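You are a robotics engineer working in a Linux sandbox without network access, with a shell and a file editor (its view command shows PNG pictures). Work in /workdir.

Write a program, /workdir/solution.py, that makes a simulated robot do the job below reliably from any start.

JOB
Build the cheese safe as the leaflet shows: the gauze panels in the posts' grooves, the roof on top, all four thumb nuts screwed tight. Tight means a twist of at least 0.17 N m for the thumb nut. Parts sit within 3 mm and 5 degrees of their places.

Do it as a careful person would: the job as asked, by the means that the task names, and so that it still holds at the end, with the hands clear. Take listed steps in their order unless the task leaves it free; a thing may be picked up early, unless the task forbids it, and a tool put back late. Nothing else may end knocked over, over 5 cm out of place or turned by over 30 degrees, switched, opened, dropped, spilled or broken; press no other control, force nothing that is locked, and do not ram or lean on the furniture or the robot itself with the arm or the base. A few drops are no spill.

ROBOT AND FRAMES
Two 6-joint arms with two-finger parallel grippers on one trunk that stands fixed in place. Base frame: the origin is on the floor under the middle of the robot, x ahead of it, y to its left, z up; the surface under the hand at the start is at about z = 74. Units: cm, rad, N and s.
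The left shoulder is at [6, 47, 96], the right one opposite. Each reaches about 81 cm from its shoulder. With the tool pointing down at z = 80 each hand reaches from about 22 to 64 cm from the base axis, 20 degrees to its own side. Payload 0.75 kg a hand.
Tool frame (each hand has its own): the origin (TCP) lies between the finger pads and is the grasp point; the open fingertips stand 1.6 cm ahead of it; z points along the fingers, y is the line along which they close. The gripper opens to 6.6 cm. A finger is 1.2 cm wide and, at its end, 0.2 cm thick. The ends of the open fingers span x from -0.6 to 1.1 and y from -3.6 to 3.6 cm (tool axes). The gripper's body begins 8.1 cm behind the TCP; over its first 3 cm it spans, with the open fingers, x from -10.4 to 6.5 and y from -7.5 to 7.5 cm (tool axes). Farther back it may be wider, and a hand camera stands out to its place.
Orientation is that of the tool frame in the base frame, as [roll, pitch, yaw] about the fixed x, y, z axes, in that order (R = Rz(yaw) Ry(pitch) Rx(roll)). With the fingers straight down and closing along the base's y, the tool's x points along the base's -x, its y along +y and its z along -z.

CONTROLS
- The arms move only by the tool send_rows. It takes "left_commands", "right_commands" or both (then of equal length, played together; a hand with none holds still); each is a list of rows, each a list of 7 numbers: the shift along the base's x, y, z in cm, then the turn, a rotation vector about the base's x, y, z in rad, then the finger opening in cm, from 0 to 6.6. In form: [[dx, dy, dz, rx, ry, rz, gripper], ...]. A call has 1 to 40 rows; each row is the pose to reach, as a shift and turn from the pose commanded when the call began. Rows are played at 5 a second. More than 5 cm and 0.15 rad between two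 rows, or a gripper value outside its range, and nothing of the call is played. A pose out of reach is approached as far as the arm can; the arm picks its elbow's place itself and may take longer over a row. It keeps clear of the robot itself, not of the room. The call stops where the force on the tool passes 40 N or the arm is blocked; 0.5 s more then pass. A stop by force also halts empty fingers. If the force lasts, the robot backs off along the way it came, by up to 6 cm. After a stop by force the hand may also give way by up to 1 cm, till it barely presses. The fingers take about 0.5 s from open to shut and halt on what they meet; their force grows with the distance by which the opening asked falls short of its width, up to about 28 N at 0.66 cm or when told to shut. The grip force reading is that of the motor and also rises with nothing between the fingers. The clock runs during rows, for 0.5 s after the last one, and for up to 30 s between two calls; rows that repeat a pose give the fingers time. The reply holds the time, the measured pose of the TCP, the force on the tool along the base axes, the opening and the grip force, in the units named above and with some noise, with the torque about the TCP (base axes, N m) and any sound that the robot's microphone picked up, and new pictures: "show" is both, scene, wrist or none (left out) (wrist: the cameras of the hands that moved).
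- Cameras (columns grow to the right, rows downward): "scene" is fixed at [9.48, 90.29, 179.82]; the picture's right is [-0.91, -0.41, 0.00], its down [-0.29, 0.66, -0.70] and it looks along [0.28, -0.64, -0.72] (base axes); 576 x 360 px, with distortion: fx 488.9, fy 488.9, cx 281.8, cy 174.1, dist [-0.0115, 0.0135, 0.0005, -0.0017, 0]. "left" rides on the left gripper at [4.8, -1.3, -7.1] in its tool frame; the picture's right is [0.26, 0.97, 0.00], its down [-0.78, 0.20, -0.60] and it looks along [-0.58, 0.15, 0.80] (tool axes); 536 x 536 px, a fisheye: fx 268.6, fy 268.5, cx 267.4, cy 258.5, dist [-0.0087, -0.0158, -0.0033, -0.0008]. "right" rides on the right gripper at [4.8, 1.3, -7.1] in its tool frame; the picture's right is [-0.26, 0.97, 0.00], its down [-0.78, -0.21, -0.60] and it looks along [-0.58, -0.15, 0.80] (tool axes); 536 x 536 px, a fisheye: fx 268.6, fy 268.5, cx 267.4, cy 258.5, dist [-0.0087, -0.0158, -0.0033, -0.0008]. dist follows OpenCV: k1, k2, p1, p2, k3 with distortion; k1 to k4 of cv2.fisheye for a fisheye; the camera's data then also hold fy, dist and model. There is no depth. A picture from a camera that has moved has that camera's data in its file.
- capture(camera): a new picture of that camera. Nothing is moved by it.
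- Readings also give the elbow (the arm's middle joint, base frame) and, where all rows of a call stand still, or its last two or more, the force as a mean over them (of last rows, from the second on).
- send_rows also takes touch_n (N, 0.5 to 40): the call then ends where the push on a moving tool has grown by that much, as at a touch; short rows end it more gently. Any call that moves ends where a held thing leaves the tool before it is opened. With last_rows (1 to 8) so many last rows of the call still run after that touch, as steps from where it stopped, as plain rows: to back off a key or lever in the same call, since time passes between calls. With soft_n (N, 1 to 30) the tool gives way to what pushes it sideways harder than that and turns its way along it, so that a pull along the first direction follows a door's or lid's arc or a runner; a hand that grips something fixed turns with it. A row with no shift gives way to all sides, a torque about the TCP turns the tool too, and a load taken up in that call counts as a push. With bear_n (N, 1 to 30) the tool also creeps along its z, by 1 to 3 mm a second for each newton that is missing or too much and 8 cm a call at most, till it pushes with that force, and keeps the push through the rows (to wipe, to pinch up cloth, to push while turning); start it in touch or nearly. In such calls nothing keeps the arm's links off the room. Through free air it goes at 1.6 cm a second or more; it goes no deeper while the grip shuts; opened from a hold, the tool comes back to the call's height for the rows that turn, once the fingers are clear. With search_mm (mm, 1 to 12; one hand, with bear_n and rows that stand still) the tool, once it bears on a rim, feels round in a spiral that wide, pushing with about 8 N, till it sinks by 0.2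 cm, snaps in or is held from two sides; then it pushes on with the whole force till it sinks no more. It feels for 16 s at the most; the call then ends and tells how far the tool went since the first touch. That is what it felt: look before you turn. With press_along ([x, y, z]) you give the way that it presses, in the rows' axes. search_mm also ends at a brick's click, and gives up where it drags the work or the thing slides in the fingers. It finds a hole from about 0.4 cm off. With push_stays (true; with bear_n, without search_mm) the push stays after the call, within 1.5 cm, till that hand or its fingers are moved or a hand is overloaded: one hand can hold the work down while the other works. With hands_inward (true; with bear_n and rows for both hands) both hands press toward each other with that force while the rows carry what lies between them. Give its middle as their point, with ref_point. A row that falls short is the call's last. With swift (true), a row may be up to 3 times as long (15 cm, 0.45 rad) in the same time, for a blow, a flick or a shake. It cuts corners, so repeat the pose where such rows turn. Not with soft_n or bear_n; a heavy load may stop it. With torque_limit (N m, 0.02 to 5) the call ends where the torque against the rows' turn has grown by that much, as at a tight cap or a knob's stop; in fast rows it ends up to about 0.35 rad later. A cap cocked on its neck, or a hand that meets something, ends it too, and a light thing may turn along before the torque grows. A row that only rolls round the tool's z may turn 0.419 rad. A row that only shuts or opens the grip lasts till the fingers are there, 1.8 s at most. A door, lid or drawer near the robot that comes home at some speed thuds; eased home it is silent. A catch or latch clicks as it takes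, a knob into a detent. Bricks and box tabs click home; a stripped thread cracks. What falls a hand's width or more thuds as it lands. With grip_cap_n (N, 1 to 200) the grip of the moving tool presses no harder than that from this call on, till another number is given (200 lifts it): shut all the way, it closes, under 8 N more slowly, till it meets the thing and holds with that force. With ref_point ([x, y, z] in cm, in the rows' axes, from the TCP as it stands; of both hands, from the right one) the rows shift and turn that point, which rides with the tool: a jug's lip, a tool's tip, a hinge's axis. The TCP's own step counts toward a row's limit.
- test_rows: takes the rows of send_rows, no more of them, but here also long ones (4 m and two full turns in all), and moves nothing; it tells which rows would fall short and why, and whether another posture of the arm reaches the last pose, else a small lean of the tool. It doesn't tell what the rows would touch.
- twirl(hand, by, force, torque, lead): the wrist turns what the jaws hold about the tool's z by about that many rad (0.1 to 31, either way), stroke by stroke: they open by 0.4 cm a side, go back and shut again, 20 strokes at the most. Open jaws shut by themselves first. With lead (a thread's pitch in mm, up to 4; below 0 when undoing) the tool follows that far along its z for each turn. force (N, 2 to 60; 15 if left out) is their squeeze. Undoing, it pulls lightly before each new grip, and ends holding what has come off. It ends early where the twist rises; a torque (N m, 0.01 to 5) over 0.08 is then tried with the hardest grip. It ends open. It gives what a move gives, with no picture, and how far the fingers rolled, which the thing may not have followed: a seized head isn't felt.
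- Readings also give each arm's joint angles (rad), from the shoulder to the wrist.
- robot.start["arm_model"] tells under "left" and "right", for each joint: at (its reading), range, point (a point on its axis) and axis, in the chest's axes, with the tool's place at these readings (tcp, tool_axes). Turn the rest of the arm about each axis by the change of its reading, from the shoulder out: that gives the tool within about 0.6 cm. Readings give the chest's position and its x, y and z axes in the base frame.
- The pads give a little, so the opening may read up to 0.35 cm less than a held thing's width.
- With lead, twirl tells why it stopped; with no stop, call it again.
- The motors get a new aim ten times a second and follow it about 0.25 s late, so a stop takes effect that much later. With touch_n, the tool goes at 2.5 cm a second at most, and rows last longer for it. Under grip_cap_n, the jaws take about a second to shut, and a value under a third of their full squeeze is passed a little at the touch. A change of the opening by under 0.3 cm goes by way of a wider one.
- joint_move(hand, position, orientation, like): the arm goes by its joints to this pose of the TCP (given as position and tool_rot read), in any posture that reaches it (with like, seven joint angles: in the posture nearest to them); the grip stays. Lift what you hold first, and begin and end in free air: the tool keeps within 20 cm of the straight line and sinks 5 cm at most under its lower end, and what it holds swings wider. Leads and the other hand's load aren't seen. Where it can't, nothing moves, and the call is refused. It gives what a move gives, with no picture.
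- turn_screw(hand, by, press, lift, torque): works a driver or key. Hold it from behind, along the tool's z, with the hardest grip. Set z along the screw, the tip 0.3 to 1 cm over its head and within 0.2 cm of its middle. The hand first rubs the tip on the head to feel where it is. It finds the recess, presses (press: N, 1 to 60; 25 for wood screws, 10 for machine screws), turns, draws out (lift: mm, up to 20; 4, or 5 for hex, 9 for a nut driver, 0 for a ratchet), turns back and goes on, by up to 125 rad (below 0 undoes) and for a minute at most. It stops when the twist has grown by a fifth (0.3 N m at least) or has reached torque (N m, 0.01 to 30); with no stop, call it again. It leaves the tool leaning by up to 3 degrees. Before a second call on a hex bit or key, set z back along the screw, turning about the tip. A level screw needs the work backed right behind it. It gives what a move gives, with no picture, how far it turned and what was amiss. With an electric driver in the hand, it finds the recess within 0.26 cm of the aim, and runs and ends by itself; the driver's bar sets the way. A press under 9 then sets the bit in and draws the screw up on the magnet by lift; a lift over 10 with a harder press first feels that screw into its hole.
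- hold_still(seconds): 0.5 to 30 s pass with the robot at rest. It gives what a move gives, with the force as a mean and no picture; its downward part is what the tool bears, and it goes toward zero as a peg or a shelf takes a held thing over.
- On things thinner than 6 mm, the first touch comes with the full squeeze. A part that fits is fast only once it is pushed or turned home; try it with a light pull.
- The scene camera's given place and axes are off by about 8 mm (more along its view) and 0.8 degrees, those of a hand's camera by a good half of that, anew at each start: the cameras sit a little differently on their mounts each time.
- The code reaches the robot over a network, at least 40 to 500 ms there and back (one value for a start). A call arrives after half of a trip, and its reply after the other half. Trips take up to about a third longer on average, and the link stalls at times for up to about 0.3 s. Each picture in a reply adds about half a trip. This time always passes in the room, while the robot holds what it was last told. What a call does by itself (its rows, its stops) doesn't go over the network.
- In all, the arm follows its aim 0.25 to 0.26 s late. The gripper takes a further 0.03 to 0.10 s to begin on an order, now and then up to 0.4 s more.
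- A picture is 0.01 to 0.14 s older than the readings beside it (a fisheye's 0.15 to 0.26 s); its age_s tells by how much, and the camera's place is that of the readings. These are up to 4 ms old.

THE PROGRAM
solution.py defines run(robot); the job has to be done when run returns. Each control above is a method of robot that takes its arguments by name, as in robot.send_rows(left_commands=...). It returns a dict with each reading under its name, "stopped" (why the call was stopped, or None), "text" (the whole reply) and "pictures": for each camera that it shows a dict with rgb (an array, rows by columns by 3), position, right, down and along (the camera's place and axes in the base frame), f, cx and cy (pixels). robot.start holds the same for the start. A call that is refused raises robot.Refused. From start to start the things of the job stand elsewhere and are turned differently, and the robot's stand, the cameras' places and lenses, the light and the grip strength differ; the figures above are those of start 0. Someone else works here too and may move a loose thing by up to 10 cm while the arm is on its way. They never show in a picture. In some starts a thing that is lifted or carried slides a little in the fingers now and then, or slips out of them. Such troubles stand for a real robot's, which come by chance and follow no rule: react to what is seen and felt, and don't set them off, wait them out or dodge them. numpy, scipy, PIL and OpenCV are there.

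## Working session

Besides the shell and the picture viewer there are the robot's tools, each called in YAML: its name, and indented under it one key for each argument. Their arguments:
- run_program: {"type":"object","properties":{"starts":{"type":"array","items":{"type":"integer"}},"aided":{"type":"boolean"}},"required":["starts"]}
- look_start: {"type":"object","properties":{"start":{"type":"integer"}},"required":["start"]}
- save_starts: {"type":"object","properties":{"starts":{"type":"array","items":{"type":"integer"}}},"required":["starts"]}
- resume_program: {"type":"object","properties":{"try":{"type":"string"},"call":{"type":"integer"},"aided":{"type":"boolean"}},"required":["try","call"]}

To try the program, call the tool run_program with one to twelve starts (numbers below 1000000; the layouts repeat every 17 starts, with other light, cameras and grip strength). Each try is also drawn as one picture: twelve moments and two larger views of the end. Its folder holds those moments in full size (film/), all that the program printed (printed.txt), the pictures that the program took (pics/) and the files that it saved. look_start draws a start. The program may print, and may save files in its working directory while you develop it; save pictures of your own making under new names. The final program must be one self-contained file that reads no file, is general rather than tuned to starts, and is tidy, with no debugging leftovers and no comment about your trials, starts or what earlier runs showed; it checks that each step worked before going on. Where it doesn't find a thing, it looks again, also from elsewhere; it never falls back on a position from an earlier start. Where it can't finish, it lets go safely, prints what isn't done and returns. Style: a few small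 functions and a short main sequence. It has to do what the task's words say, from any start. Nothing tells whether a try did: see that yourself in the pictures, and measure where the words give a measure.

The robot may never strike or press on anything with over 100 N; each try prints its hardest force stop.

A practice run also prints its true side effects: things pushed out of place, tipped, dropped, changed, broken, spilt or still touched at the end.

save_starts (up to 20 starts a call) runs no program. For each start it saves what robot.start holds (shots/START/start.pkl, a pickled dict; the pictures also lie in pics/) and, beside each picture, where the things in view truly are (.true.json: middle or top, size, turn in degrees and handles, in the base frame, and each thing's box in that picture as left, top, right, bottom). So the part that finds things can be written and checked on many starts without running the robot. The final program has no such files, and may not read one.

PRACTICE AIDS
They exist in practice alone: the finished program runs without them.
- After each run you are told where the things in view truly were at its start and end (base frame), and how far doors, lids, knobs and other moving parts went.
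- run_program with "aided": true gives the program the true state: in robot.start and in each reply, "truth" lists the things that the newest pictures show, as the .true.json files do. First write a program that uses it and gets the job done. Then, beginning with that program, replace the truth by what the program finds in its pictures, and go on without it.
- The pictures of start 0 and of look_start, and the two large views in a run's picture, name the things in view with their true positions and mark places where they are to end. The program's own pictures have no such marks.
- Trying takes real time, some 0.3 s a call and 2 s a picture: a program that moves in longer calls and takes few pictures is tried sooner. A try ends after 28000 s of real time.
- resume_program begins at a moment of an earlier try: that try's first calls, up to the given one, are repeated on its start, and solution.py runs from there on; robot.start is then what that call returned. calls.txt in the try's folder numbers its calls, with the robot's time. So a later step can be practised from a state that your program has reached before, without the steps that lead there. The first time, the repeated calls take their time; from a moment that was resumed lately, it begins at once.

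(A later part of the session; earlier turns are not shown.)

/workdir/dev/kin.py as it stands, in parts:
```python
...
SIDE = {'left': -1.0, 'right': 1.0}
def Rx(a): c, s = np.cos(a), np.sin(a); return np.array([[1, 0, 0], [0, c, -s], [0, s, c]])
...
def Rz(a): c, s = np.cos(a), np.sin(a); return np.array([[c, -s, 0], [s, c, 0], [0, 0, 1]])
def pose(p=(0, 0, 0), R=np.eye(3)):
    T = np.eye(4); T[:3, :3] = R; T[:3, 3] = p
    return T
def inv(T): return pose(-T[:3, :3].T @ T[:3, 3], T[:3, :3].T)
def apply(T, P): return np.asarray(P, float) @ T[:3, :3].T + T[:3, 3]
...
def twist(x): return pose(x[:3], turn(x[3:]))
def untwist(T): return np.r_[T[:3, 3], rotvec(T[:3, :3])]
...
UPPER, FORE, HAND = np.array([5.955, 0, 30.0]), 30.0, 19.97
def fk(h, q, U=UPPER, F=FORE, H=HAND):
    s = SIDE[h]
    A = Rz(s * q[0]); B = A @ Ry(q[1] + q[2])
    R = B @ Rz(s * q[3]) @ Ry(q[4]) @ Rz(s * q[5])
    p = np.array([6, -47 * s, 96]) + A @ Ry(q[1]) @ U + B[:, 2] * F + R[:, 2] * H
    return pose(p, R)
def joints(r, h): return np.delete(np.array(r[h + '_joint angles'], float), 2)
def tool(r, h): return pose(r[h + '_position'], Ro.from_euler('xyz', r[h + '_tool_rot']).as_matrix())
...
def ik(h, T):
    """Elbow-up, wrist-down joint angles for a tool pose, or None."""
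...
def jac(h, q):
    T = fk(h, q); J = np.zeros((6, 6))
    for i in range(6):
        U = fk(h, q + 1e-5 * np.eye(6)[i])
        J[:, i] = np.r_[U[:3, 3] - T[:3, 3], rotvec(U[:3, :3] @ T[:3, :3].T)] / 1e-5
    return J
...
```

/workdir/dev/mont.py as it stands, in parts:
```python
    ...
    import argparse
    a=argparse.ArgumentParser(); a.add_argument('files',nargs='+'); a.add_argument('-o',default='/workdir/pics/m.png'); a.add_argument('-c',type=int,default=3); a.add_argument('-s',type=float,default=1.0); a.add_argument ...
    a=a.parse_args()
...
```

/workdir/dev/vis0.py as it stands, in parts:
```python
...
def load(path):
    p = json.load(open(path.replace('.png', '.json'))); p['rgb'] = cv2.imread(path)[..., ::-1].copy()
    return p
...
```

```bash
cd /workdir && python3 - <<'EOF'
import sys; sys.path.insert(0,'dev')
from kin import *
import pickle
np.set_printoptions(precision=3,suppress=True,linewidth=200)
L=pickle.load(open('runs/004_start3/log.pkl','rb'))
qc=ik('right',L[0]['cmd'])
for r in L[:6]+L[6::8]: print(r['clock'],((qc-joints(r,'right'))*1000).round(0),r['right_position'],r['right_contact_force'],r['right_wrist_torque'])
S=[r for r in L if r['tag'] in('small','hold')]
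E=np.array([ik('left',r['cmd'])-ik('left',tool(r,'left')) for r in S])
W=np.array([np.r_[r['left_contact_force'],r['left_wrist_torque']] for r in S])
A=np.c_[E,np.ones(len(E))]; X,*_=np.linalg.lstsq(A,W,rcond=None); print(X.T.round(1)); print((W-A@X).std(0), W.std(0))
Q=np.array([ik('left',tool(r,'left')) for r in S]);
for i in range(0,52): print(i,1+(i-1)%3,((Q[i]+E[i]-Q[0])[1:3]*1000).round(0),((Q[i]-Q[0])[1:3]*1000).round(1),W[i,:3],end=' | ' if i%2==0 else '\n')
EOF
```

```text
3.7 [  8.  -5.  16. -12. -26.  10.] [30.02, -44.96, 98.37] [12.7, 2.4, 4.4] [-0.12, 0.36, 0.01]
6.4 [  8.  -5.  14. -12. -24.  10.] [29.98, -44.97, 98.34] [11.2, 2.4, 2.3] [-0.12, 0.31, 0.03]
7.4 [  8.  -3.  14. -12. -24.  10.] [29.93, -44.98, 98.33] [11.0, 1.3, 1.5] [-0.1, 0.32, -0.02]
8.7 [  8.  -3.  14. -12. -24.  10.] [29.92, -44.98, 98.32] [8.9, 0.4, 0.5] [-0.09, 0.3, -0.03]
10.0 [  8.  -3.  12. -12. -24.  10.] [29.91, -44.99, 98.32] [9.4, 1.0, 1.6] [-0.12, 0.27, -0.04]
10.9 [  8.  -3.  12. -12. -24.  10.] [29.9, -44.99, 98.31] [8.7, 0.9, 0.5] [-0.09, 0.23, -0.03]
12.1 [  8.  -1.  12. -12. -24.  10.] [29.89, -44.99, 98.31] [8.2, 1.4, 1.0] [-0.05, 0.24, -0.01]
21.5 [ 10.   1.  11. -12. -22.  11.] [29.87, -44.99, 98.3] [5.8, 0.9, -0.2] [-0.03, 0.15, -0.03]
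30.9 [ 10.   2.   9. -12. -22.  11.] [29.86, -44.99, 98.33] [4.9, 0.1, -1.1] [-0.04, 0.06, -0.02]
40.0 [ 10.   4.   9. -14. -22.  11.] [29.85, -44.97, 98.38] [3.4, 0.5, -0.1] [-0.03, 0.03, 0.0]
49.4 [ 10.   6.   9. -14. -20.  11.] [29.84, -44.98, 98.4] [3.0, 0.9, -0.1] [-0.03, 0.03, -0.01]
59.0 [ 10.   8.   9. -14. -20.  11.] [29.82, -45.01, 98.43] [3.3, 0.0, -0.1] [-0.02, 0.02, -0.05]
72.6 [ 11.   9.   9. -14. -20.  11.] [29.82, -45.01, 98.46] [1.3, -0.3, -0.2] [-0.01, 0.01, -0.02]
[[ -72.5 -263.4  602.6  291.1  634.7  -42.2   11.5]
 [ 238.4  292.5 -711.  -279.7 -719.7   15.2  -13. ]
 [  -5.2  164.4  236.7   35.2   83.6   12.2    3.5]
 [  -4.7   -3.5   -9.4   14.7  -24.     4.9    0.1]
 [  -9.4   -2.6   -7.   -10.6  -22.9    4.1   -0.2]
 [   2.     0.7    0.9   -5.4   -0.1   -6.9   -0. ]]
[4.691 5.633 1.574 0.178 0.157 0.028] [7.318 8.58  2.765 0.245 0.212 0.044]
0 3 [ 15. -24.] [0. 0.] [-12.5  14.1   0. ] | 1 1 [  8. -38.] [  1.  -14.5] [-11.8  14.6  -3.5]
2 2 [ 22. -23.] [ 10.3 -18.4] [-2.9  1.2  1.9] | 3 3 [  1. -17.] [ 10.4 -13.8] [  9.8 -11.2   1.6]
4 1 [ 12. -38.] [ 10.8 -16.9] [-9.9 11.5 -2.5] | 5 2 [11. -9.] [10.8 -3.9] [ 7.5 -7.9  1.7]
6 3 [ 11. -35.] [ 10.9 -11.4] [-9.2 11.3 -2.3] | 7 1 [ 26. -11.] [10.6  0. ] [ 2.9 -5.   5. ]
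8 2 [ 10. -27.] [10.4 -0.8] [-7.5  8.3 -1.7] | 9 3 [ 25. -15.] [11.5 -0.1] [ 3.  -5.4  3.5]
10 1 [  4. -25.] [11.2  0.5] [-1.9  4.2 -2.8] | 11 2 [  6. -36.] [10.5 -6.2] [-7.2  8.2 -4.6]
12 3 [ 28. -28.] [10.4 -7. ] [ 1.  -1.4  2.7] | 13 1 [ 28. -24.] [11.  -6.4] [ 4.4 -3.9  4.4]
14 2 [ 13. -16.] [11.4 -4.5] [ 7.4 -7.5  3.3] | 15 3 [ 22. -18.] [10.2 -1.8] [ 2.6 -1.5  3.7]
16 1 [ 29. -39.] [11.5 -6.3] [-13.7  16.9  -1.6] | 17 2 [ 29. -12.] [16.9 -0.3] [ 4.5 -6.   6. ]
18 3 [ 27. -31.] [16.8 -2.9] [-11.5  15.1  -1.6] | 19 1 [ 22. -21.] [16.9 -7.5] [-12.9  14.2  -3.3]
20 2 [ 15. -11.] [16.1 -6.8] [ 5.2 -4.9  2.2] | 21 3 [ 13. -10.] [17.2 -8.4] [ 3.6 -4.8  1.3]
22 1 [  6. -35.] [ 16.2 -14.9] [-1.4  3.8 -2.7] | 23 2 [ 16. -30.] [ 17.2 -18.6] [-1.8  3.3 -1.5]
24 3 [ 11. -22.] [ 17.2 -18.2] [ 6.8 -6.5  1.1] | 25 1 [ 27. -38.] [ 17.6 -19.3] [-9.6 10.7 -0.2]
26 2 [ 11. -37.] [ 17.6 -24.9] [-3.2  3.9 -1.8] | 27 3 [  3. -13.] [16.2 -7.3] [ 11.7 -14.    0.3]
28 1 [ 29. -16.] [16.1 -6.8] [-2.4  2.7  3.8] | 29 2 [ 15. -29.] [ 16.5 -10.7] [-9.1 10.7 -2.6]
30 3 [ 24. -19.] [ 19.6 -16.1] [-10.   13.   -1.7] | 31 1 [  7. -35.] [ 20.7 -28. ] [-8.7  9.5 -2.9]
32 2 [ 27. -22.] [ 21.5 -24.3] [ 0.8 -0.8  4.8] | 33 3 [ 2. -9.] [ 21.4 -10.9] [ 11.7 -12.4   0.5]
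34 1 [ 17. -29.] [ 21.5 -13.4] [-9.8 12.9 -4. ] | 35 2 [ 18. -10.] [20.3 -0.5] [  8.1 -10.6   2.5]
36 3 [ 11. -37.] [ 22.5 -13.4] [-3.5  3.3 -3.8] | 37 1 [ 14. -12.] [20.3 -6.2] [ 7.4 -8.7  0.8]
38 2 [  2. -13.] [21.7 -6.6] [ 6.7 -7.8 -0.9] | 39 3 [  9. -18.] [19.8 -4.2] [ 3.2 -3.7 -1.3]
40 1 [ 17. -33.] [ 21.7 -14.4] [-9.7  9.6 -3.6] | 41 2 [ 29. -15.] [20.3 -7.7] [ 4.8 -5.2  3.2]
42 3 [ 27. -37.] [ 20.9 -18.5] [-10.6  13.8  -1.5] | 43 1 [ 23. -24.] [ 20.6 -18. ] [-6.4  8.5  0.6]
44 2 [ 23. -15.] [ 21.4 -16.6] [-0.6  1.   2.3] | 45 3 [ 12. -23.] [ 22.3 -18.1] [ 0.2 -1.2 -0.8]
46 1 [ 25. -35.] [ 20.9 -16.7] [-11.9  14.2  -2.8] | 47 2 [ 12. -10.] [21.6 -7.9] [  9.6 -10.6   2.2]
48 3 [ 14. -13.] [20.5 -6.1] [ 3.3 -2.1  1.4] | 49 1 [  2. -27.] [20.2 -6.1] [-3.5  4.4 -5.3]
50 2 [ 17. -35.] [ 20.8 -21.6] [-1.7  1.5 -0.9] | 51 3 [ 17. -35.] [ 20.1 -21. ] [ 0.1  0.8 -1. ]
```

```bash
cd /workdir && cat > dev/vis.py <<'EOF'
import cv2
from scipy.ndimage import maximum_filter1d

TABLE_Z = 74.0
COLOUR = dict(table=(80, 120, 170), wood=(222, 192, 135), pale=(222, 192, 152), slate=(82, 92, 112), hole=(52, 40, 27),
              green=(95, 155, 118), gauze=(135, 130, 125), brass=(190, 155, 80), knurl=(85, 70, 40), handle=(135, 90, 70),
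              finger=(28, 28, 30))
PAINT = {name: i for i, name in enumerate(COLOUR)}
RGB = np.array(list(COLOUR.values()), float)


def features(rgb):
    """Brightness, warmth and greenness; the last two hardly change with shade."""
    r, g, b = np.moveaxis(np.asarray(rgb, np.float32), -1, 0)
    s = r + g + b + 30
    return np.stack([0.5 * np.log(s), 2 * (r - b) / s, 1.5 * (2 * g - r - b) / s], -1)


def box(x, y, z, paint, round=False, edges=True):
    span = [(-v / 2, v / 2) if np.isscalar(v) else v for v in (x, y, z)]
    return np.array(span, float).T, PAINT[paint], round, edges


def around(c, size):
    return c - size / 2, c + size / 2


class Body:
    """Boxes and upright cylinders at a pose; sigma is how far a fit may move it, in its own axes."""

    def __init__(self, solids, T, sigma=None):
        self.solids, self.T = solids, T
        self.sigma = np.zeros(6) if sigma is None else np.array(sigma, float)
        self.lo, self.hi = np.array([s[0] for s in solids]).transpose(1, 0, 2)
        self.paint = np.array([s[1] for s in solids])
        self.round = np.array([s[2] for s in solids])
        self.score = self.count = 0

    def hit(self, origin, rays):
        """Distance, paint and surface normal where the rays first meet the body."""
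        o, d = apply(inv(self.T), origin), rays @ self.T[:3, :3]
        d = np.where(np.abs(d) < 1e-9, 1e-9, d)
        dist, paint, normal = np.full(len(d), np.inf), np.zeros(len(d), int), np.zeros_like(d)
        a, b = (self.lo.min(0) - o) / d, (self.hi.max(0) - o) / d
        near = np.flatnonzero(np.minimum(a, b).max(1).clip(0) <= np.maximum(a, b).min(1))
        d = d[near]
        a, b = (self.lo - o) / d[:, None], (self.hi - o) / d[:, None]
        enter, leave = np.minimum(a, b), np.maximum(a, b)
        for k in np.flatnonzero(self.round):
            c, r = o[:2] - (self.lo[k, :2] + self.hi[k, :2]) / 2, (self.hi[k, 0] - self.lo[k, 0]) / 2
            A, B = (d[:, :2] ** 2).sum(1), d[:, :2] @ c
            disc = B * B - A * (c @ c - r * r)
            root = np.where(disc > 0, np.sqrt(np.abs(disc)), -1.0)
            enter[:, k, :2], leave[:, k, :2] = ((-B - root) / A)[:, None], ((-B + root) / A)[:, None]
        t = enter.max(2)
        t = np.where((t <= leave.min(2)) & (t > 0), t, np.inf)
        k, i = t.argmin(1), np.arange(len(d))
        axis = enter[i, k].argmax(1)
        dist[near], paint[near] = t[i, k], self.paint[k]
        normal[near] = -np.sign(d[i, axis])[:, None] * self.T[:3, :3].T[axis]
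        return dist, paint, normal

    def outline(self, eye, step):
        """Points on the body's edges, about step rad apart as seen from eye, and the edges' directions."""
        o, points, along = apply(inv(self.T), eye), [], []
        for (lo, hi), _, is_round, edges in self.solids:
            if not edges:
                continue
            mid, lines = (lo + hi) / 2, []
            gap = step * max(np.linalg.norm(mid - o), 7.0)
            if is_round:
                r = (hi[0] - lo[0]) / 2
                a = np.linspace(0, 2 * np.pi, int(max(12, 8 * r / gap)), endpoint=False)
                for z in (lo[2], hi[2])[hi[2] - lo[2] < 0.05:]:
                    points.append(np.c_[mid[0] + r * np.cos(a), mid[1] + r * np.sin(a), z + 0 * a])
                    along.append(np.c_[-np.sin(a), np.cos(a), 0 * a])
                v = o[:2] - mid[:2]
                for s in (-1, 1):
                    a = np.arctan2(v[1], v[0]) + s * np.arccos(min(1, r / (np.hypot(*v) + 1e-9)))
                    lines.append((np.array([mid[0] + r * np.cos(a), mid[1] + r * np.sin(a), lo[2]]), 2))
            else:
                thin = hi[2] - lo[2] < 0.05
                for k in range(3):
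                    for u, w in ((lo, lo), (lo, hi), (hi, lo), (hi, hi)):
                        p = lo.copy()
                        p[(k + 1) % 3], p[(k + 2) % 3] = u[(k + 1) % 3], w[(k + 2) % 3]
                        if not (thin and p[2] == lo[2]):
                            lines.append((p, k))
            for p, k in lines:
                n = int(max(2, (hi[k] - lo[k]) / gap))
                if hi[k] - lo[k] > 0.25:
                    points.append(p + np.outer((np.arange(n) + 0.7) / (n + 0.4) * (hi[k] - lo[k]), np.eye(3)[k]))
                    along.append(np.tile(np.eye(3)[k], (n, 1)))
        if not points:
            return np.zeros((0, 3)), np.zeros((0, 3))
        return apply(self.T, np.concatenate(points)), np.concatenate(along) @ self.T[:3, :3].T


class View:
    """A fisheye picture and the pose T of its camera."""

    def __init__(self, pic, T):
        self.rgb = np.ascontiguousarray(pic['rgb'][..., :3]).astype(np.float32)
        self.smooth = cv2.GaussianBlur(self.rgb, (0, 0), 0.7)
        self.feat = features(self.smooth)
        self.f, self.c = np.array([pic['f'], pic['fy']]), np.array([pic['cx'], pic['cy']])
        self.k, self.T = np.asarray(pic['dist'], float), T
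        v, u = np.indices(self.rgb.shape[:2])
        self.free = (np.hypot(u - self.c[0], v - self.c[1]) < 0.985 * self.f[0]) & (np.minimum(u, v) > 3) & (np.maximum(u, v) < len(u) - 4)

    def _bend(self, t):
        t2, k = np.minimum(t, 1.45) ** 2, self.k
        return 1 + t2 * (k[0] + t2 * (k[1] + t2 * (k[2] + t2 * k[3])))

    def pixel(self, P):
        P = apply(inv(self.T), P)
        r = np.hypot(P[..., 0], P[..., 1]) + 1e-9
        t = np.arctan2(r, P[..., 2])
        return P[..., :2] * (t * self._bend(t) / r)[..., None] * self.f + self.c

    def ray(self, uv):
        m = (np.asarray(uv, float) - self.c) / self.f
        t = d = np.hypot(m[..., 0], m[..., 1]) + 1e-9
        for _ in range(5):
            t = d / self._bend(t)
        return np.concatenate([m * (np.sin(t) / d)[..., None], np.cos(t)[..., None]], -1) @ self.T[:3, :3].T

    def sees(self, uv):
        i = np.clip(np.round(uv).astype(int), 0, len(self.free) - 1)
        return self.free[i[..., 1], i[..., 0]]

    def cast(self, bodies, uv):
        """Distance, paint and normal of what the pixels should show; the table where no body is."""
        rays, eye = self.ray(uv), self.T[:3, 3]
        dist = (TABLE_Z - 0.03 - eye[2]) / np.minimum(rays[:, 2], -0.02) + 5.0
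        paint, normal = np.zeros(len(rays), int), np.tile([0, 0, 1.0], (len(rays), 1))
        for body in bodies:
            d, p, n = body.hit(eye, rays)
            m = d < dist
            dist[m], paint[m], normal[m] = d[m], p[m], n[m]
        return dist, paint, normal


def sample(image, uv):
    uv = uv.astype(np.float32)
    return cv2.remap(image, uv[..., 0], uv[..., 1], cv2.INTER_LINEAR, borderMode=cv2.BORDER_REPLICATE)


def visible_edges(view, bodies, used, step):
    """Edge points that show in the view: place, pixel, normal, owner and the expected change of colour across each."""
    eye = view.T[:3, 3]
    parts = [b.outline(eye, step / view.f[0]) for b in used]
    P, D = (np.concatenate([p[i] for p in parts]) for i in (0, 1))
    owner = np.concatenate([np.full(len(p[0]), i) for i, p in enumerate(parts)])
    uv = view.pixel(P)
    t = view.pixel(P + 0.01 * D) - uv
    size = np.linalg.norm(t, axis=1)
    m = view.sees(uv) & (size > 0.003)
    P, uv, owner, n = P[m], uv[m], owner[m], np.c_[-t[m, 1], t[m, 0]] / size[m, None]
    far = np.linalg.norm(P - eye, axis=1)
    (d0, p0, n0), (d1, p1, n1) = (view.cast(bodies, uv + s * 0.03 * n) for s in (-1, 1))
    differs = (p0 != p1) | (np.abs(d0 - d1) > 0.15) | ((n0 * n1).sum(1) < 0.7)
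    m = differs & (np.abs(np.minimum(d0, d1) - far) < 0.06)
    P, uv, owner, n, p0, p1, n0, n1 = (a[m] for a in (P, uv, owner, n, p0, p1, n0, n1))
    (_, q0, m0), (_, q1, m1) = (view.cast(bodies, uv + s * 1.8 * n) for s in (-1, 1))
    clean = (q0 == p0) & (q1 == p1) & ((m0 * n0).sum(1) > 0.7) & ((m1 * n1).sum(1) > 0.7)
    a, b = (features(RGB[p] * (0.66 + 0.34 * k[:, 2:].clip(0, 1))) for p, k in ((q0, m0), (q1, m1)))
    return P, uv, n, owner, b - a, clean


def edge_strength(view, uv, n, change, reach):
    """For each point, how well an edge of the expected kind fits at each offset along its normal."""
    s = np.arange(-reach - 1, reach + 1.1, 0.5)
    at = uv[:, None] + s[:, None] * n[:, None]
    t = np.c_[n[:, 1], -n[:, 0]][:, None]
    f = (sample(view.feat, at + t) + sample(view.feat, at - t)) / 2
    grad = f[:, 4:] - f[:, :-4]
    size = np.linalg.norm(change, axis=1)[:, None]
    signed = (grad * (change / (size + 1e-6))[:, None]).sum(2).clip(0)
    total = np.linalg.norm(grad, axis=2) + 1e-6
    g = np.where(size > 0.22, signed ** 2 / total, total)
    g = np.where(g >= maximum_filter1d(g, 5, axis=1), g, 0) * view.sees(at[:, 2:-2])
    return s[2:-2], g * g / (g * g + (0.03 + 0.13 * size) ** 2)


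def exact_edge(view, uv, n, offset):
    """Sub-pixel offset of the colour step that lies near the given one."""
    s = np.linspace(-2, 2, 9)
    t = np.c_[n[:, 1], -n[:, 0]][:, None]
    for _ in range(2):
        at = uv[:, None] + (offset[:, None] + s)[..., None] * n[:, None]
        c = sample(view.rgb, at + t) + sample(view.rgb, at) + sample(view.rgb, at - t)
        d = c[:, -1:] - c[:, :1]
        level = ((c - c[:, :1]) * d).sum(2) / ((d * d).sum(2) + 1e-3)
        offset = offset + np.clip(2 - 0.5 * (level.sum(1) - 0.5), -0.7, 0.7)
    return offset


def fit(view, used, others=(), cam_sigma=None, reach=(20, 8, 4, 3), step=4.0):
    """Move the camera and the used bodies, within their sigmas, till their edges lie on those in the picture."""
    rng = np.random.default_rng(0)
    things = [view] + list(used)
    sigma = np.concatenate([np.zeros(6) if cam_sigma is None else cam_sigma] + [b.sigma for b in used])
    free, start = sigma > 0, [t.T for t in things]
    sd = sigma[free]
    for b in used:
        b.score = b.count = 0
    for far in reach:
        P, uv, n, owner, change, clean = visible_edges(view, list(used) + list(others), used, step)
        if len(P) < 6:
            return
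        slope = np.stack([((view.pixel(P + 1e-3 * e) - uv) * n).sum(1) / 1e-3 for e in np.eye(3)], 1)
        J = np.zeros((len(P), len(sigma)))
        for i, t in enumerate(things):
            m = owner == i - 1 if i else owner >= 0
            g, p = slope[m] @ t.T[:3, :3], apply(inv(t.T), P[m])
            J[m, 6 * i:6 * i + 6] = np.c_[g, np.cross(p, g)] * (1 if i else -1)
        J = J[:, free] * sd
        moved = np.concatenate([untwist(inv(a) @ t.T) for a, t in zip(start, things)])[free] / sd
        s, g = edge_strength(view, uv, n, change, far)
        x, rows = np.zeros(len(sd)), np.arange(len(P))
        if far > 5:
            spread = np.linalg.cholesky(np.linalg.inv(np.eye(len(sd)) + J.T @ J / len(P) / (far / 2) ** 2 / 2))
            for width in (far / 4, far / 7, far / 12):
                soft = cv2.GaussianBlur(g.astype(np.float32), (0, 1), 2 * width, sigmaY=0.01) * (5 * width)
                X = x + rng.normal(size=(700, len(sd))) @ spread.T * rng.uniform(0.2, 1.2, (700, 1))
                X[0] = x
                i = np.clip(np.round((X @ J.T - s[0]) * 2).astype(int), 0, len(s) - 1)
                x = X[(np.minimum(soft, 1)[rows, i].sum(1) - 1.0 * ((X + moved) ** 2).sum(1)).argmax()]
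                spread = spread * 0.5
        for width in ((2.5, 1.5, 1.0) if far > 3 else (1.2, 0.8)):
            like = g * np.exp(-0.5 * ((s - (J @ x)[:, None]) / (1.5 * width)) ** 2)
            k = like.argmax(1)
            found = s[k] if far > 4 else exact_edge(view, uv, n, s[k])
            for _ in range(4):
                miss = found - J @ x
                w = g[rows, k] * np.where(clean, 1, 0.15) / (1 + (miss / (0.7 * width)) ** 2) ** 2 / 0.8 ** 2
                H = J.T * w @ J + np.eye(len(sd))
                x = np.linalg.solve(H, J.T * w @ found - moved)
        full = np.zeros(len(sigma))
        full[free] = x * sd
        for i, t in enumerate(things):
            t.T = t.T @ twist(full[6 * i:6 * i + 6])
    good = (g[rows, k] > 0.3) & (np.abs(miss) < 1.0)
    doubt = np.zeros(len(sigma))
    doubt[free] = np.sqrt(np.diag(np.linalg.inv(H))) * sd
    view.doubt = doubt[:6]
    for i, b in enumerate(used):
        m = (owner == i) & ((np.linalg.norm(change, axis=1) > 0.1) | good)
        b.count, b.score, b.doubt = int(good[m].sum()), good[m].sum() / max(m.sum(), 1), doubt[6 * i + 6:6 * i + 12]
    view.last = (P, uv + (J @ x)[:, None] * n, n, owner, miss, good, w)  # DEV
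EOF
cat > dev/shapes.py <<'EOF'
CORNERS = np.array([(1, 1), (-1, 1), (-1, -1), (1, -1)]) * (8.5, 6.5)
BASE = [box(21.4, 17.4, (-2, 0), 'wood'), box(13.0, 9.0, (0, 0.01), 'slate')]
BASE += [box(around(x, 1.7), around(y, 1.7), (0, 0.01), 'hole') for x, y in CORNERS]
EOF
cat > dev/util.py <<'EOF'
import json, pickle, glob, os, sys, time
import numpy as np
np.set_printoptions(precision=3,suppress=True,linewidth=200)
for _f in ('kin','vis','shapes'): exec(compile(open(f'/workdir/dev/{_f}.py').read(),_f,'exec'))
D=np.radians
def load(path):
    p = json.load(open(path.replace('.png', '.json'))); p['rgb'] = cv2.imread(path)[..., ::-1].copy()
    return p
def read_pose(pic):
    U, _, V = np.linalg.svd(np.c_[pic['right'], pic['down'], pic['along']])
    return pose(pic['position'], U @ V)
def darkmask(v):
    m=(cv2.GaussianBlur(v.rgb,(0,0),1).max(2)<62).astype(np.uint8)
    n,l,st,_=cv2.connectedComponentsWithStats(m)
    m=np.isin(l,[i for i in range(1,n) if st[i,4]>3000]).astype(np.uint8)
    m=cv2.morphologyEx(m,cv2.MORPH_CLOSE,np.ones((25,25),np.uint8))
    v.free&=cv2.dilate(m,np.ones((7,7),np.uint8))==0
def draw(v,s=1.5,crop=None,mask=True):
    im=v.rgb.astype(np.uint8).copy()
    if mask:
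        e=cv2.morphologyEx(v.free.astype(np.uint8),cv2.MORPH_GRADIENT,np.ones((2,2),np.uint8))>0; im[e]=(200,0,200)
    im=cv2.resize(im,None,fx=s,fy=s,interpolation=cv2.INTER_CUBIC)
    if hasattr(v,'last'):
        P,uv,n,owner,miss,good,w=v.last
        for p,g in zip(uv,good): cv2.circle(im,np.int32(((p+.5)*s-.5)*16),14,(0,255,0) if g else (255,0,0),-1,cv2.LINE_AA,4)
    if crop: im=im[int(crop[1]*s):int(crop[3]*s),int(crop[0]*s):int(crop[2]*s)]
    return im
def save(ims,cols=2,out='/workdir/pics/m.png'):
    h=max(i.shape[0] for i in ims); w=max(i.shape[1] for i in ims)
    cols=min(cols,len(ims)); W=np.zeros((h*((len(ims)+cols-1)//cols),w*cols,3),np.uint8)
    for k,i in enumerate(ims): W[h*(k//cols):h*(k//cols)+i.shape[0],w*(k%cols):w*(k%cols)+i.shape[1]]=i
    cv2.imwrite(out,W[...,::-1])
def ortho(v,T,xr,yr,z,res):
    X,Y=np.meshgrid(np.arange(xr[0],xr[1],res),np.arange(yr[1],yr[0],-res))
    uv=v.pixel(apply(T,np.stack([X,Y,0*X+z],-1))).astype(np.float32)
    return cv2.remap(v.rgb,uv[...,0],uv[...,1],cv2.INTER_CUBIC).clip(0,255).astype(np.uint8), v.sees(uv)
def truth(s): return json.load(open(f'/workdir/shots/{s%17}/pics/000_scene.true.json'))['things']
def tpose(t,dz=0): return pose(np.array(t['centre'])+[0,0,dz],Rz(D(t['yaw'])))
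EOF
cat > dev/t1.py <<'EOF'
exec(open('/workdir/dev/util.py').read())
B=[t for t in truth(2) if 'base' in t['name']][0]
ims=[];acc=0;cnt=0
for f in sorted(glob.glob('/workdir/runs/003_start2/pics/*left.png'))[1:21]:
    p=load(f); v=View(p,read_pose(p)); darkmask(v); T0=v.T
    b=Body(BASE[:1],tpose(B,1)); t=time.time()
    fit(v,[b],cam_sigma=[.5,.5,.5,.05,.05,.05],reach=(30,12,6,4,3))
    print(f[-12:],b.count,round(b.score,2),untwist(inv(T0)@v.T),round(time.time()-t,2))
    ims.append(draw(v,1))
    o,m=ortho(v,b.T,(-12,12),(-10,10),0,0.025)
    if b.score>.7: acc=acc+o*m[...,None].astype(float); cnt=cnt+m[...,None]
o=(acc/np.maximum(cnt,1)).astype(np.uint8)
save([ims[0],ims[3],ims[10]],3,'/workdir/pics/m1.png'); save([o])
L=o.astype(float).sum(2)
def edges(p,x0,sg):
    g=np.abs(np.gradient(cv2.GaussianBlur(p[None],(0,1),2,sigmaY=.01)[0])); i=np.flatnonzero((g==maximum_filter1d(g,21))&(g>4)); return x0+sg*i*0.025
print(edges(L[350:450].mean(0),-12,1),edges(L[:,430:530].mean(1),10,-1),edges(L[130:150].mean(0),-12,1),edges(L[:,130:150].mean(1),10,-1))
EOF
python3 dev/t1.py
```

```text
012_left.png 197 1.0 [ 0.357 -0.307 -0.061 -0.021 -0.06   0.008] 0.05
014_left.png 177 1.0 [ 0.901 -0.006 -0.098  0.02  -0.065  0.014] 0.05
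015_left.png 170 0.99 [ 1.043  0.444  0.149  0.047 -0.038  0.026] 0.05
017_left.png 176 1.0 [ 0.792  0.887  0.428  0.044 -0.005  0.05 ] 0.05
018_left.png 175 0.99 [0.306 0.766 0.578 0.005 0.008 0.068] 0.05
020_left.png 161 0.99 [-0.073  0.434  0.561 -0.031 -0.002  0.053] 0.04
021_left.png 175 1.0 [ 0.783  0.868  0.422  0.043 -0.001  0.046] 0.05
023_left.png 154 1.0 [ 0.936  0.33   0.132  0.042 -0.035  0.022] 0.04
024_left.png 191 0.88 [ 0.549  0.238  0.121  0.04  -0.016  0.024] 0.05
025_left.png 134 1.0 [ 0.94   0.227  0.213  0.041 -0.016  0.029] 0.05
027_left.png 188 0.98 [ 1.186  0.461  0.229  0.045 -0.027  0.021] 0.05
028_left.png 181 1.0 [ 1.089  0.495  0.225  0.042 -0.029  0.015] 0.05
029_left.png 103 0.99 [ 0.357  0.634  0.957 -0.005  0.019  0.066] 0.04
031_left.png 180 1.0 [0.339 0.724 0.092 0.021 0.005 0.052] 0.05
032_left.png 151 0.85 [ 0.407 -0.026 -0.043 -0.029 -0.047  0.013] 0.05
034_left.png 189 1.0 [ 0.483 -0.522  0.134  0.004 -0.07  -0.002] 0.05
035_left.png 142 0.99 [ 1.131  0.466  0.081  0.048 -0.042  0.027] 0.04
037_left.png 157 0.98 [0.273 0.621 0.427 0.031 0.017 0.069] 0.05
038_left.png 145 0.87 [ 0.237  0.193 -0.29   0.03  -0.04   0.016] 0.05
040_left.png 163 0.95 [ 0.436  0.148  0.106  0.007 -0.058  0.002] 0.06
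[-10.7    -6.8    -5.125  -1.325   0.425   3.125   3.8     4.225   6.825  10.7  ] [ 8.7    4.775  4.225  2.525  2.1   -2.625 -3.725 -4.8   -8.7  ] [-10.725  -9.35   -8.475  -7.675   7.675   9.35   10.725] [ 8.7    7.325  5.65  -5.675 -7.35  -8.7  ]
```

View /workdir/pics/m1.png

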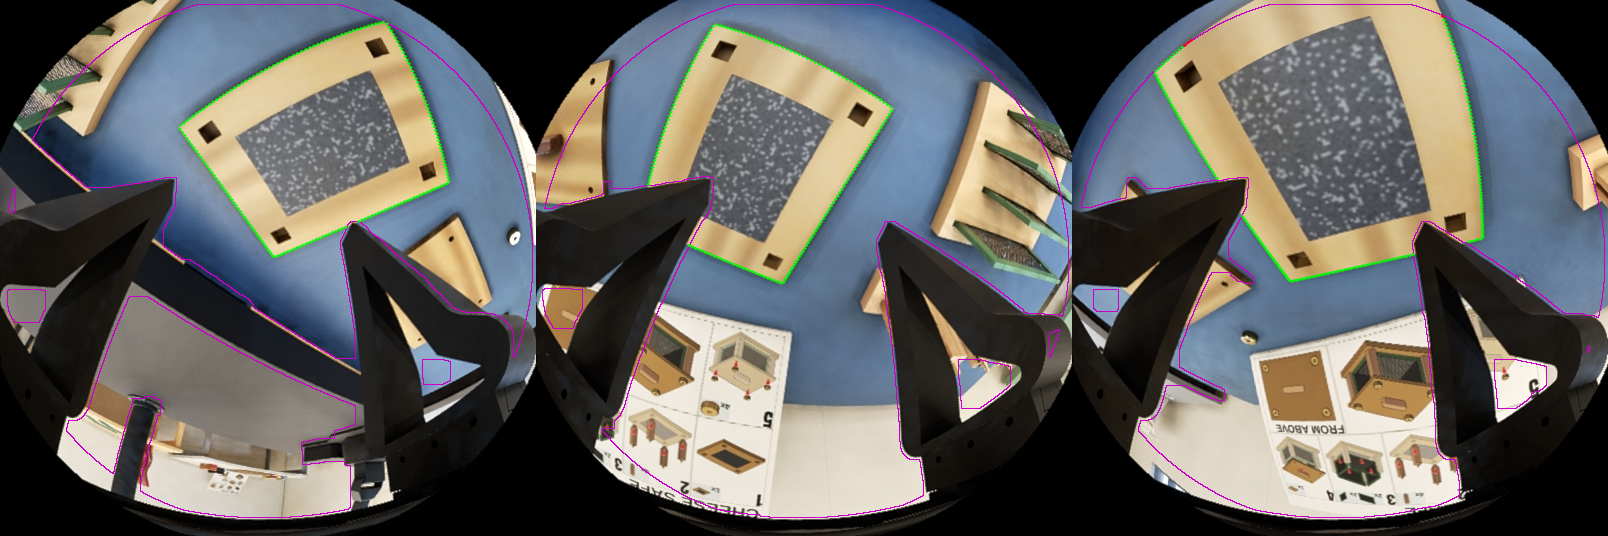

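```bash
cd /workdir && cat > dev/shapes.py <<'EOF'
CORNERS = np.array([(1, 1), (-1, 1), (-1, -1), (1, -1)]) * (8.5, 6.5)
BASE = [box(21.4, 17.4, (-2, 0), 'wood'), box(13.6, 9.6, (0, 0.01), 'slate')]
BASE += [box(around(x, 1.68), around(y, 1.68), (0, 0.01), 'hole') for x, y in CORNERS]
EOF
cat > dev/t2.py <<'EOF'
exec(open('/workdir/dev/util.py').read())
from scipy.optimize import least_squares
M={}
for h in SIDE:
    Ts=[]
    for s in range(17):
        st=pickle.load(open(f'shots/{s}/start.pkl','rb')); Ts.append(inv(tool(st,h))@read_pose(st['pictures'][h]))
    Ts=np.array(Ts); m=Ts.mean(0); U,_,V=np.linalg.svd(m[:3,:3]); M[h]=pose(m[:3,3],U@V); print(h,untwist(M[h]).round(4).tolist(),np.std([untwist(inv(M[h])@T) for T in Ts],0))
out={}
for run,s in (('003_start1',1),('003_start2',2)):
    B=[t for t in truth(s) if 'base' in t['name']][0]; obs=[]
    for f in sorted(glob.glob(f'/workdir/runs/{run}/pics/*left.png'))[1:]:
        p=load(f); v=View(p,read_pose(p)); darkmask(v); T0=v.T
        b=Body(BASE,tpose(B,1))
        fit(v,[b],cam_sigma=[.5,.5,.5,.05,.05,.05],reach=(30,12,6,4,3))
        v.T=v.T; fit(v,[b],cam_sigma=[.5,.5,.5,.05,.05,.05],reach=(3,3))
        q=ik('left',T0@inv(M['left']))
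        if b.score>.8: obs.append((q,inv(v.T)@b.T,f[-12:-9],b.score,v.doubt))
    out[s]=(obs,tpose(B,1))
pickle.dump((out,M),open('dev/t2.pkl','wb'))
print(obs[3][4])
EOF
cat > dev/t3.py <<'EOF'
exec(open('/workdir/dev/util.py').read())
from scipy.optimize import least_squares
out,M=pickle.load(open('dev/t2.pkl','rb'))
def grav(q):
    a=q[1]+q[2]; R=fk('left',q)[:3,:3]; J=jac('left',q)
    return np.array([np.sin(q[1]+.196),np.sin(a),1])
for s,(obs,TB) in out.items():
  for mode in ('off','off+sag','off+sag+len'):
    def pred(x,q):
        d=x[6:12].copy(); 
        if 'sag' in mode:
            J=jac('left',q)
            d[1]+=x[18]*(-J[2,1]-45)/50; d[2]+=x[19]*(-J[2,2]-25)/30; d[3]+=x[20]*-J[2,3]/20; d[4]+=x[21]*-J[2,4]/20
        T=fk('left',q+d,UPPER+[0,0,x[22]*('len' in mode)],FORE+x[23]*('len' in mode))
        return T@twist(x[:6])@M['left']
    def res(x):
        B=TB@twist(x[12:18]); r=[]
        for q,C,*_ in obs:
            T=pred(x,q); E=inv(T@inv(M['left']))@B@inv(C)@inv(M['left'])
            r.append(untwist(E)/[.05,.05,.05,.003,.003,.003])
        return np.r_[np.concatenate(r),x[:6]/[.4,.4,.4,.02,.02,.02],x[6:12]/.05,x[12:18]/[.03,.03,.01,.0005,.0005,.005],x[18:22]/.05,x[22:]/.3]
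    r=least_squares(res,np.zeros(24)); x=r.x; e=r.fun[:6*len(obs)].reshape(-1,6)*[.05,.05,.05,.003,.003,.003]
    print(s,mode,'mount',x[:6],'off',x[6:12],'B',x[12:18],'sag',x[18:],'\n  rms',e.std(0))
  for o,ee in zip(obs,e): print('   ',o[2],o[0].round(2),ee)
EOF
python3 dev/t2.py; python3 dev/t3.py
```

```text
left [4.7771, -1.2587, -7.0298, -0.5441, -0.4185, 1.264] [0.044 0.03  0.02  0.001 0.001 0.001]
right [4.8341, 1.252, -7.0097, -0.4485, -0.5822, 1.7588] [0.042 0.054 0.033 0.001 0.001 0.001]
[0.114 0.064 0.036 0.003 0.004 0.003]
1 off mount [-0.426  0.359 -0.017 -0.012  0.004  0.004] off [ 0.01   0.005 -0.007 -0.028  0.006 -0.025] B [ 0.002  0.006 -0.002  0.    -0.     0.   ] sag [0. 0. 0. 0. 0. 0.] 
  rms [0.083 0.093 0.065 0.003 0.004 0.003]
1 off+sag mount [-0.424  0.358  0.067 -0.012  0.003  0.004] off [ 0.01   0.004 -0.008 -0.028  0.008 -0.025] B [ 0.     0.    -0.002  0.    -0.     0.   ] sag [-0.001 -0.008  0.008  0.011  0.     0.   ] 
  rms [0.085 0.093 0.059 0.003 0.004 0.003]
1 off+sag+len mount [-0.423  0.357  0.056 -0.012  0.003  0.004] off [ 0.01   0.006 -0.01  -0.028  0.009 -0.025] B [-0.002 -0.007 -0.002  0.    -0.    -0.   ] sag [-0.002 -0.007  0.008  0.011 -0.022 -0.041] 
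  rms [0.083 0.094 0.059 0.003 0.004 0.003]
    012 [ 0.95  0.53  1.24  0.02  1.4  -1.67] [ 0.057  0.026 -0.002  0.002  0.002 -0.003]
    013 [ 0.95  0.53  1.24  0.02  1.38 -0.81] [-0.012  0.    -0.089 -0.003  0.001  0.004]
    015 [0.95 0.53 1.25 0.01 1.37 0.07] [ 0.049  0.018  0.022 -0.     0.001  0.002]
    016 [ 0.95  0.53  1.25 -0.    1.36  0.95] [ 0.012  0.002  0.013 -0.001  0.002  0.002]
    017 [ 0.96  0.53  1.26 -0.01  1.37  1.83] [-0.001 -0.     0.006  0.001 -0.     0.004]
    019 [ 0.96  0.53  1.24 -0.01  1.39  2.7 ] [0.017 0.042 0.021 0.002 0.002 0.002]
    020 [ 0.96  0.53  1.26 -0.    1.36  0.96] [ 0.004 -0.004 -0.002 -0.001  0.003 -0.005]
    023 [ 0.95  0.13  1.85 -0.02  0.84  0.09] [ 0.056  0.043  0.044  0.001  0.005 -0.004]
    024 [ 0.95  0.52  1.36 -0.04  0.83  0.1 ] [ 0.048 -0.015  0.046 -0.002  0.     0.001]
    026 [ 0.96  0.62  1.37 -0.01  0.97  0.09] [-0.011  0.042  0.015 -0.001 -0.003  0.   ]
    027 [0.98 0.57 1.59 0.01 1.01 0.1 ] [-0.085  0.103 -0.01   0.    -0.001  0.   ]
    028 [ 1.13  0.54  1.47 -0.36  1.28  1.95] [ 0.006  0.041  0.078  0.    -0.002  0.005]
    030 [0.85 0.49 1.53 0.36 1.19 1.4 ] [-0.006  0.05   0.007 -0.    -0.005 -0.004]
    031 [ 0.83  0.48  1.53  0.39  1.21 -1.76] [ 0.008 -0.048  0.072 -0.002 -0.001 -0.005]
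    033 [ 1.12  0.51  1.45 -0.33  1.31 -1.22] [ 0.071 -0.004  0.079  0.003 -0.003  0.002]
    034 [0.97 0.63 1.23 0.03 1.54 0.08] [ 0.076  0.008  0.005 -0.004 -0.001  0.001]
    036 [ 1.2   0.23  1.52 -0.17  1.36  1.22] [-0.018 -0.001 -0.02  -0.002  0.002  0.   ]
    037 [ 0.77 -0.18  2.    0.06  1.18 -0.3 ] [-0.126  0.048 -0.051  0.     0.005 -0.003]
    039 [ 0.6   0.08  1.77  0.02  1.3  -0.97] [-0.009 -0.089 -0.047 -0.003  0.003 -0.003]
    042 [0.97 0.53 1.38 0.01 1.23 0.09] [ 0.088  0.102 -0.002 -0.001  0.002  0.001]
    053 [0.96 0.55 1.39 0.   1.24 0.08] [ 0.007  0.018 -0.001  0.    -0.001 -0.001]
    065 [ 0.98  0.55  1.39 -0.02  1.24  0.08] [ 0.077  0.018  0.024 -0.001  0.003 -0.   ]
    077 [0.97 0.55 1.36 0.01 1.23 0.1 ] [-0.315 -0.395 -0.208  0.011 -0.014  0.004]
2 off mount [-0.331  0.341  0.072  0.003  0.002  0.009] off [-0.021  0.011 -0.017  0.025  0.046 -0.057] B [-0.041  0.023 -0.001 -0.001 -0.     0.004] sag [0. 0. 0. 0. 0. 0.] 
  rms [0.105 0.073 0.073 0.002 0.004 0.003]
2 off+sag mount [-0.331  0.341  0.055  0.003  0.002  0.009] off [-0.021  0.011 -0.017  0.025  0.047 -0.057] B [-0.027  0.014 -0.002 -0.001 -0.     0.004] sag [-0.006  0.    -0.003  0.002  0.     0.   ] 
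  rms [0.105 0.074 0.072 0.002 0.004 0.003]
2 off+sag+len mount [-0.331  0.341  0.061  0.003  0.002  0.009] off [-0.021  0.012 -0.018  0.025  0.046 -0.057] B [-0.027  0.014 -0.002 -0.001 -0.     0.004] sag [-0.007  0.001 -0.003  0.002  0.015 -0.031] 
  rms [0.105 0.074 0.072 0.002 0.004 0.003]
    012 [ 0.84  0.39  1.46  0.01  1.32 -1.77] [ 0.058 -0.002 -0.019 -0.     0.001 -0.001]
    014 [ 0.83  0.39  1.47  0.02  1.31 -0.92] [ 0.024  0.057 -0.044  0.001  0.003  0.007]
    015 [ 0.83  0.39  1.49  0.01  1.28 -0.04] [ 0.007 -0.009  0.023 -0.001  0.001  0.002]
    017 [0.84 0.39 1.5  0.   1.27 0.84] [-0.016  0.047 -0.011  0.002  0.002  0.001]
    018 [ 0.85  0.39  1.49 -0.01  1.28  1.73] [ 0.009 -0.012  0.005 -0.     0.     0.008]
    020 [ 0.85  0.39  1.48 -0.02  1.3   2.59] [ 0.043  0.014  0.004  0.004 -0.001  0.001]
    021 [ 0.85  0.39  1.5  -0.    1.27  0.85] [-0.003  0.078 -0.009  0.002  0.002 -0.003]
    023 [ 0.81  0.2   1.71  0.01  1.26 -0.06] [ 0.031  0.028  0.058 -0.002 -0.002 -0.003]
    024 [ 0.8  -0.01  2.01  0.05  0.81 -0.11] [ 0.031 -0.014  0.035 -0.     0.001 -0.001]
    025 [ 0.83  0.37  1.59  0.04  0.75 -0.06] [ 0.043 -0.047  0.071  0.001  0.002 -0.001]
    027 [ 0.84  0.47  1.61  0.02  0.86 -0.04] [ 0.005  0.027 -0.022  0.    -0.001 -0.001]
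    028 [ 0.86  0.44  1.8   0.02  0.93 -0.02] [-0.041  0.069 -0.025 -0.001 -0.004 -0.005]
    029 [ 1.03  0.37  1.73 -0.39  1.16  1.9 ] [ 0.013  0.05   0.11   0.001 -0.002  0.003]
    031 [0.71 0.37 1.73 0.36 1.15 1.26] [ 0.052  0.052  0.017 -0.002 -0.002 -0.001]
    032 [ 0.7   0.36  1.7   0.38  1.2  -1.9 ] [ 0.055 -0.032  0.046 -0.001  0.    -0.004]
    034 [ 1.02  0.37  1.69 -0.35  1.19 -1.27] [ 0.073 -0.05   0.082  0.001 -0.002  0.   ]
    035 [ 0.86  0.47  1.49  0.01  1.44 -0.02] [ 0.063  0.063  0.001 -0.003  0.001 -0.   ]
    037 [ 1.09  0.04  1.75 -0.16  1.29  1.13] [-0.014 -0.043  0.036 -0.005  0.004  0.002]
    038 [ 0.55 -0.28  2.07  0.1   1.22 -0.53] [-0.079  0.    -0.119 -0.001  0.004 -0.001]
    040 [ 0.43  0.03  1.83  0.02  1.31 -1.15] [-0.18  -0.068  0.002 -0.001  0.001 -0.005]
    043 [ 0.85  0.39  1.61  0.02  1.14 -0.03] [ 0.142  0.021  0.02  -0.001  0.006  0.   ]
    055 [ 0.85  0.41  1.62  0.    1.16 -0.03] [ 0.021  0.029 -0.011 -0.    -0.001 -0.001]
    067 [ 0.86  0.41  1.6  -0.01  1.15 -0.04] [ 0.075  0.045  0.019 -0.     0.001 -0.001]
    078 [ 0.86  0.41  1.6   0.01  1.13 -0.01] [-0.415 -0.297 -0.268  0.007 -0.015  0.004]
```

```bash
cd /workdir && cat > dev/t4.py <<'EOF'
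exec(open('/workdir/dev/util.py').read())
tr={t['name']:t for t in truth(0)}
def view(n):
    p=load(f'/workdir/runs/002_start0/pics/{n}.png'); v=View(p,read_pose(p)); darkmask(v)
    S=[.05,.05,0,0,0,.005]
    bs=[Body(BASE,tpose(tr['cheese safe base'],1),S),Body([box(22,5.6,(-2,0),'pale')],tpose(tr['post holder'],1),S),Body([box(18.4,18.4,(-2.2,0),'pale')],tpose(tr['panel holder'],1.1),S),Body([box(21.4,17.4,(0,.8),'wood')],tpose(tr['cheese safe roof'],-1.9),S)]
    fit(v,bs,cam_sigma=[.5,.5,.5,.05,.05,.05],reach=(30,12,6,4,3)); print([(b.count,round(b.score,2)) for b in bs])
    return v,bs
def grid(o,xr,yr,res,st=1):
    o=o.copy()
    for x in np.arange(np.ceil(xr[0]),xr[1],st):
        for y in np.arange(np.ceil(yr[0]),yr[1],st): cv2.circle(o,(int(round((x-xr[0])/res)),int(round((yr[1]-y)/res))),1,(255,0,0),-1)
    return o
ims=[]
for n in ('010_left','011_left','015_left'):
    v,bs=view(n); o,_=ortho(v,bs[1].T,(-11,11),(-2.5,2.5),9.8,0.015); ims.append(grid(o,(-11,11),(-2.5,2.5),.015))
v,bs=view('006_left'); o,_=ortho(v,bs[1].T@pose([0,0,0],Rx(np.pi/2)),(-11,11),(8,13),0,0.015); ims.append(grid(o,(-11,11),(8,13),.015))
save(ims,1)
EOF
python3 dev/t4.py
```

```text
[(47, np.float64(0.69)), (99, np.float64(0.51)), (101, np.float64(0.86)), (0, np.float64(0.0))]
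[(56, np.float64(0.72)), (96, np.float64(0.49)), (112, np.float64(0.87)), (0, np.float64(0.0))]
[(125, np.float64(0.89)), (94, np.float64(0.67)), (99, np.float64(0.87)), (0, np.float64(0.0))]
[(383, np.float64(1.0)), (124, np.float64(0.77)), (56, np.float64(0.82)), (0, np.float64(0.0))]
```

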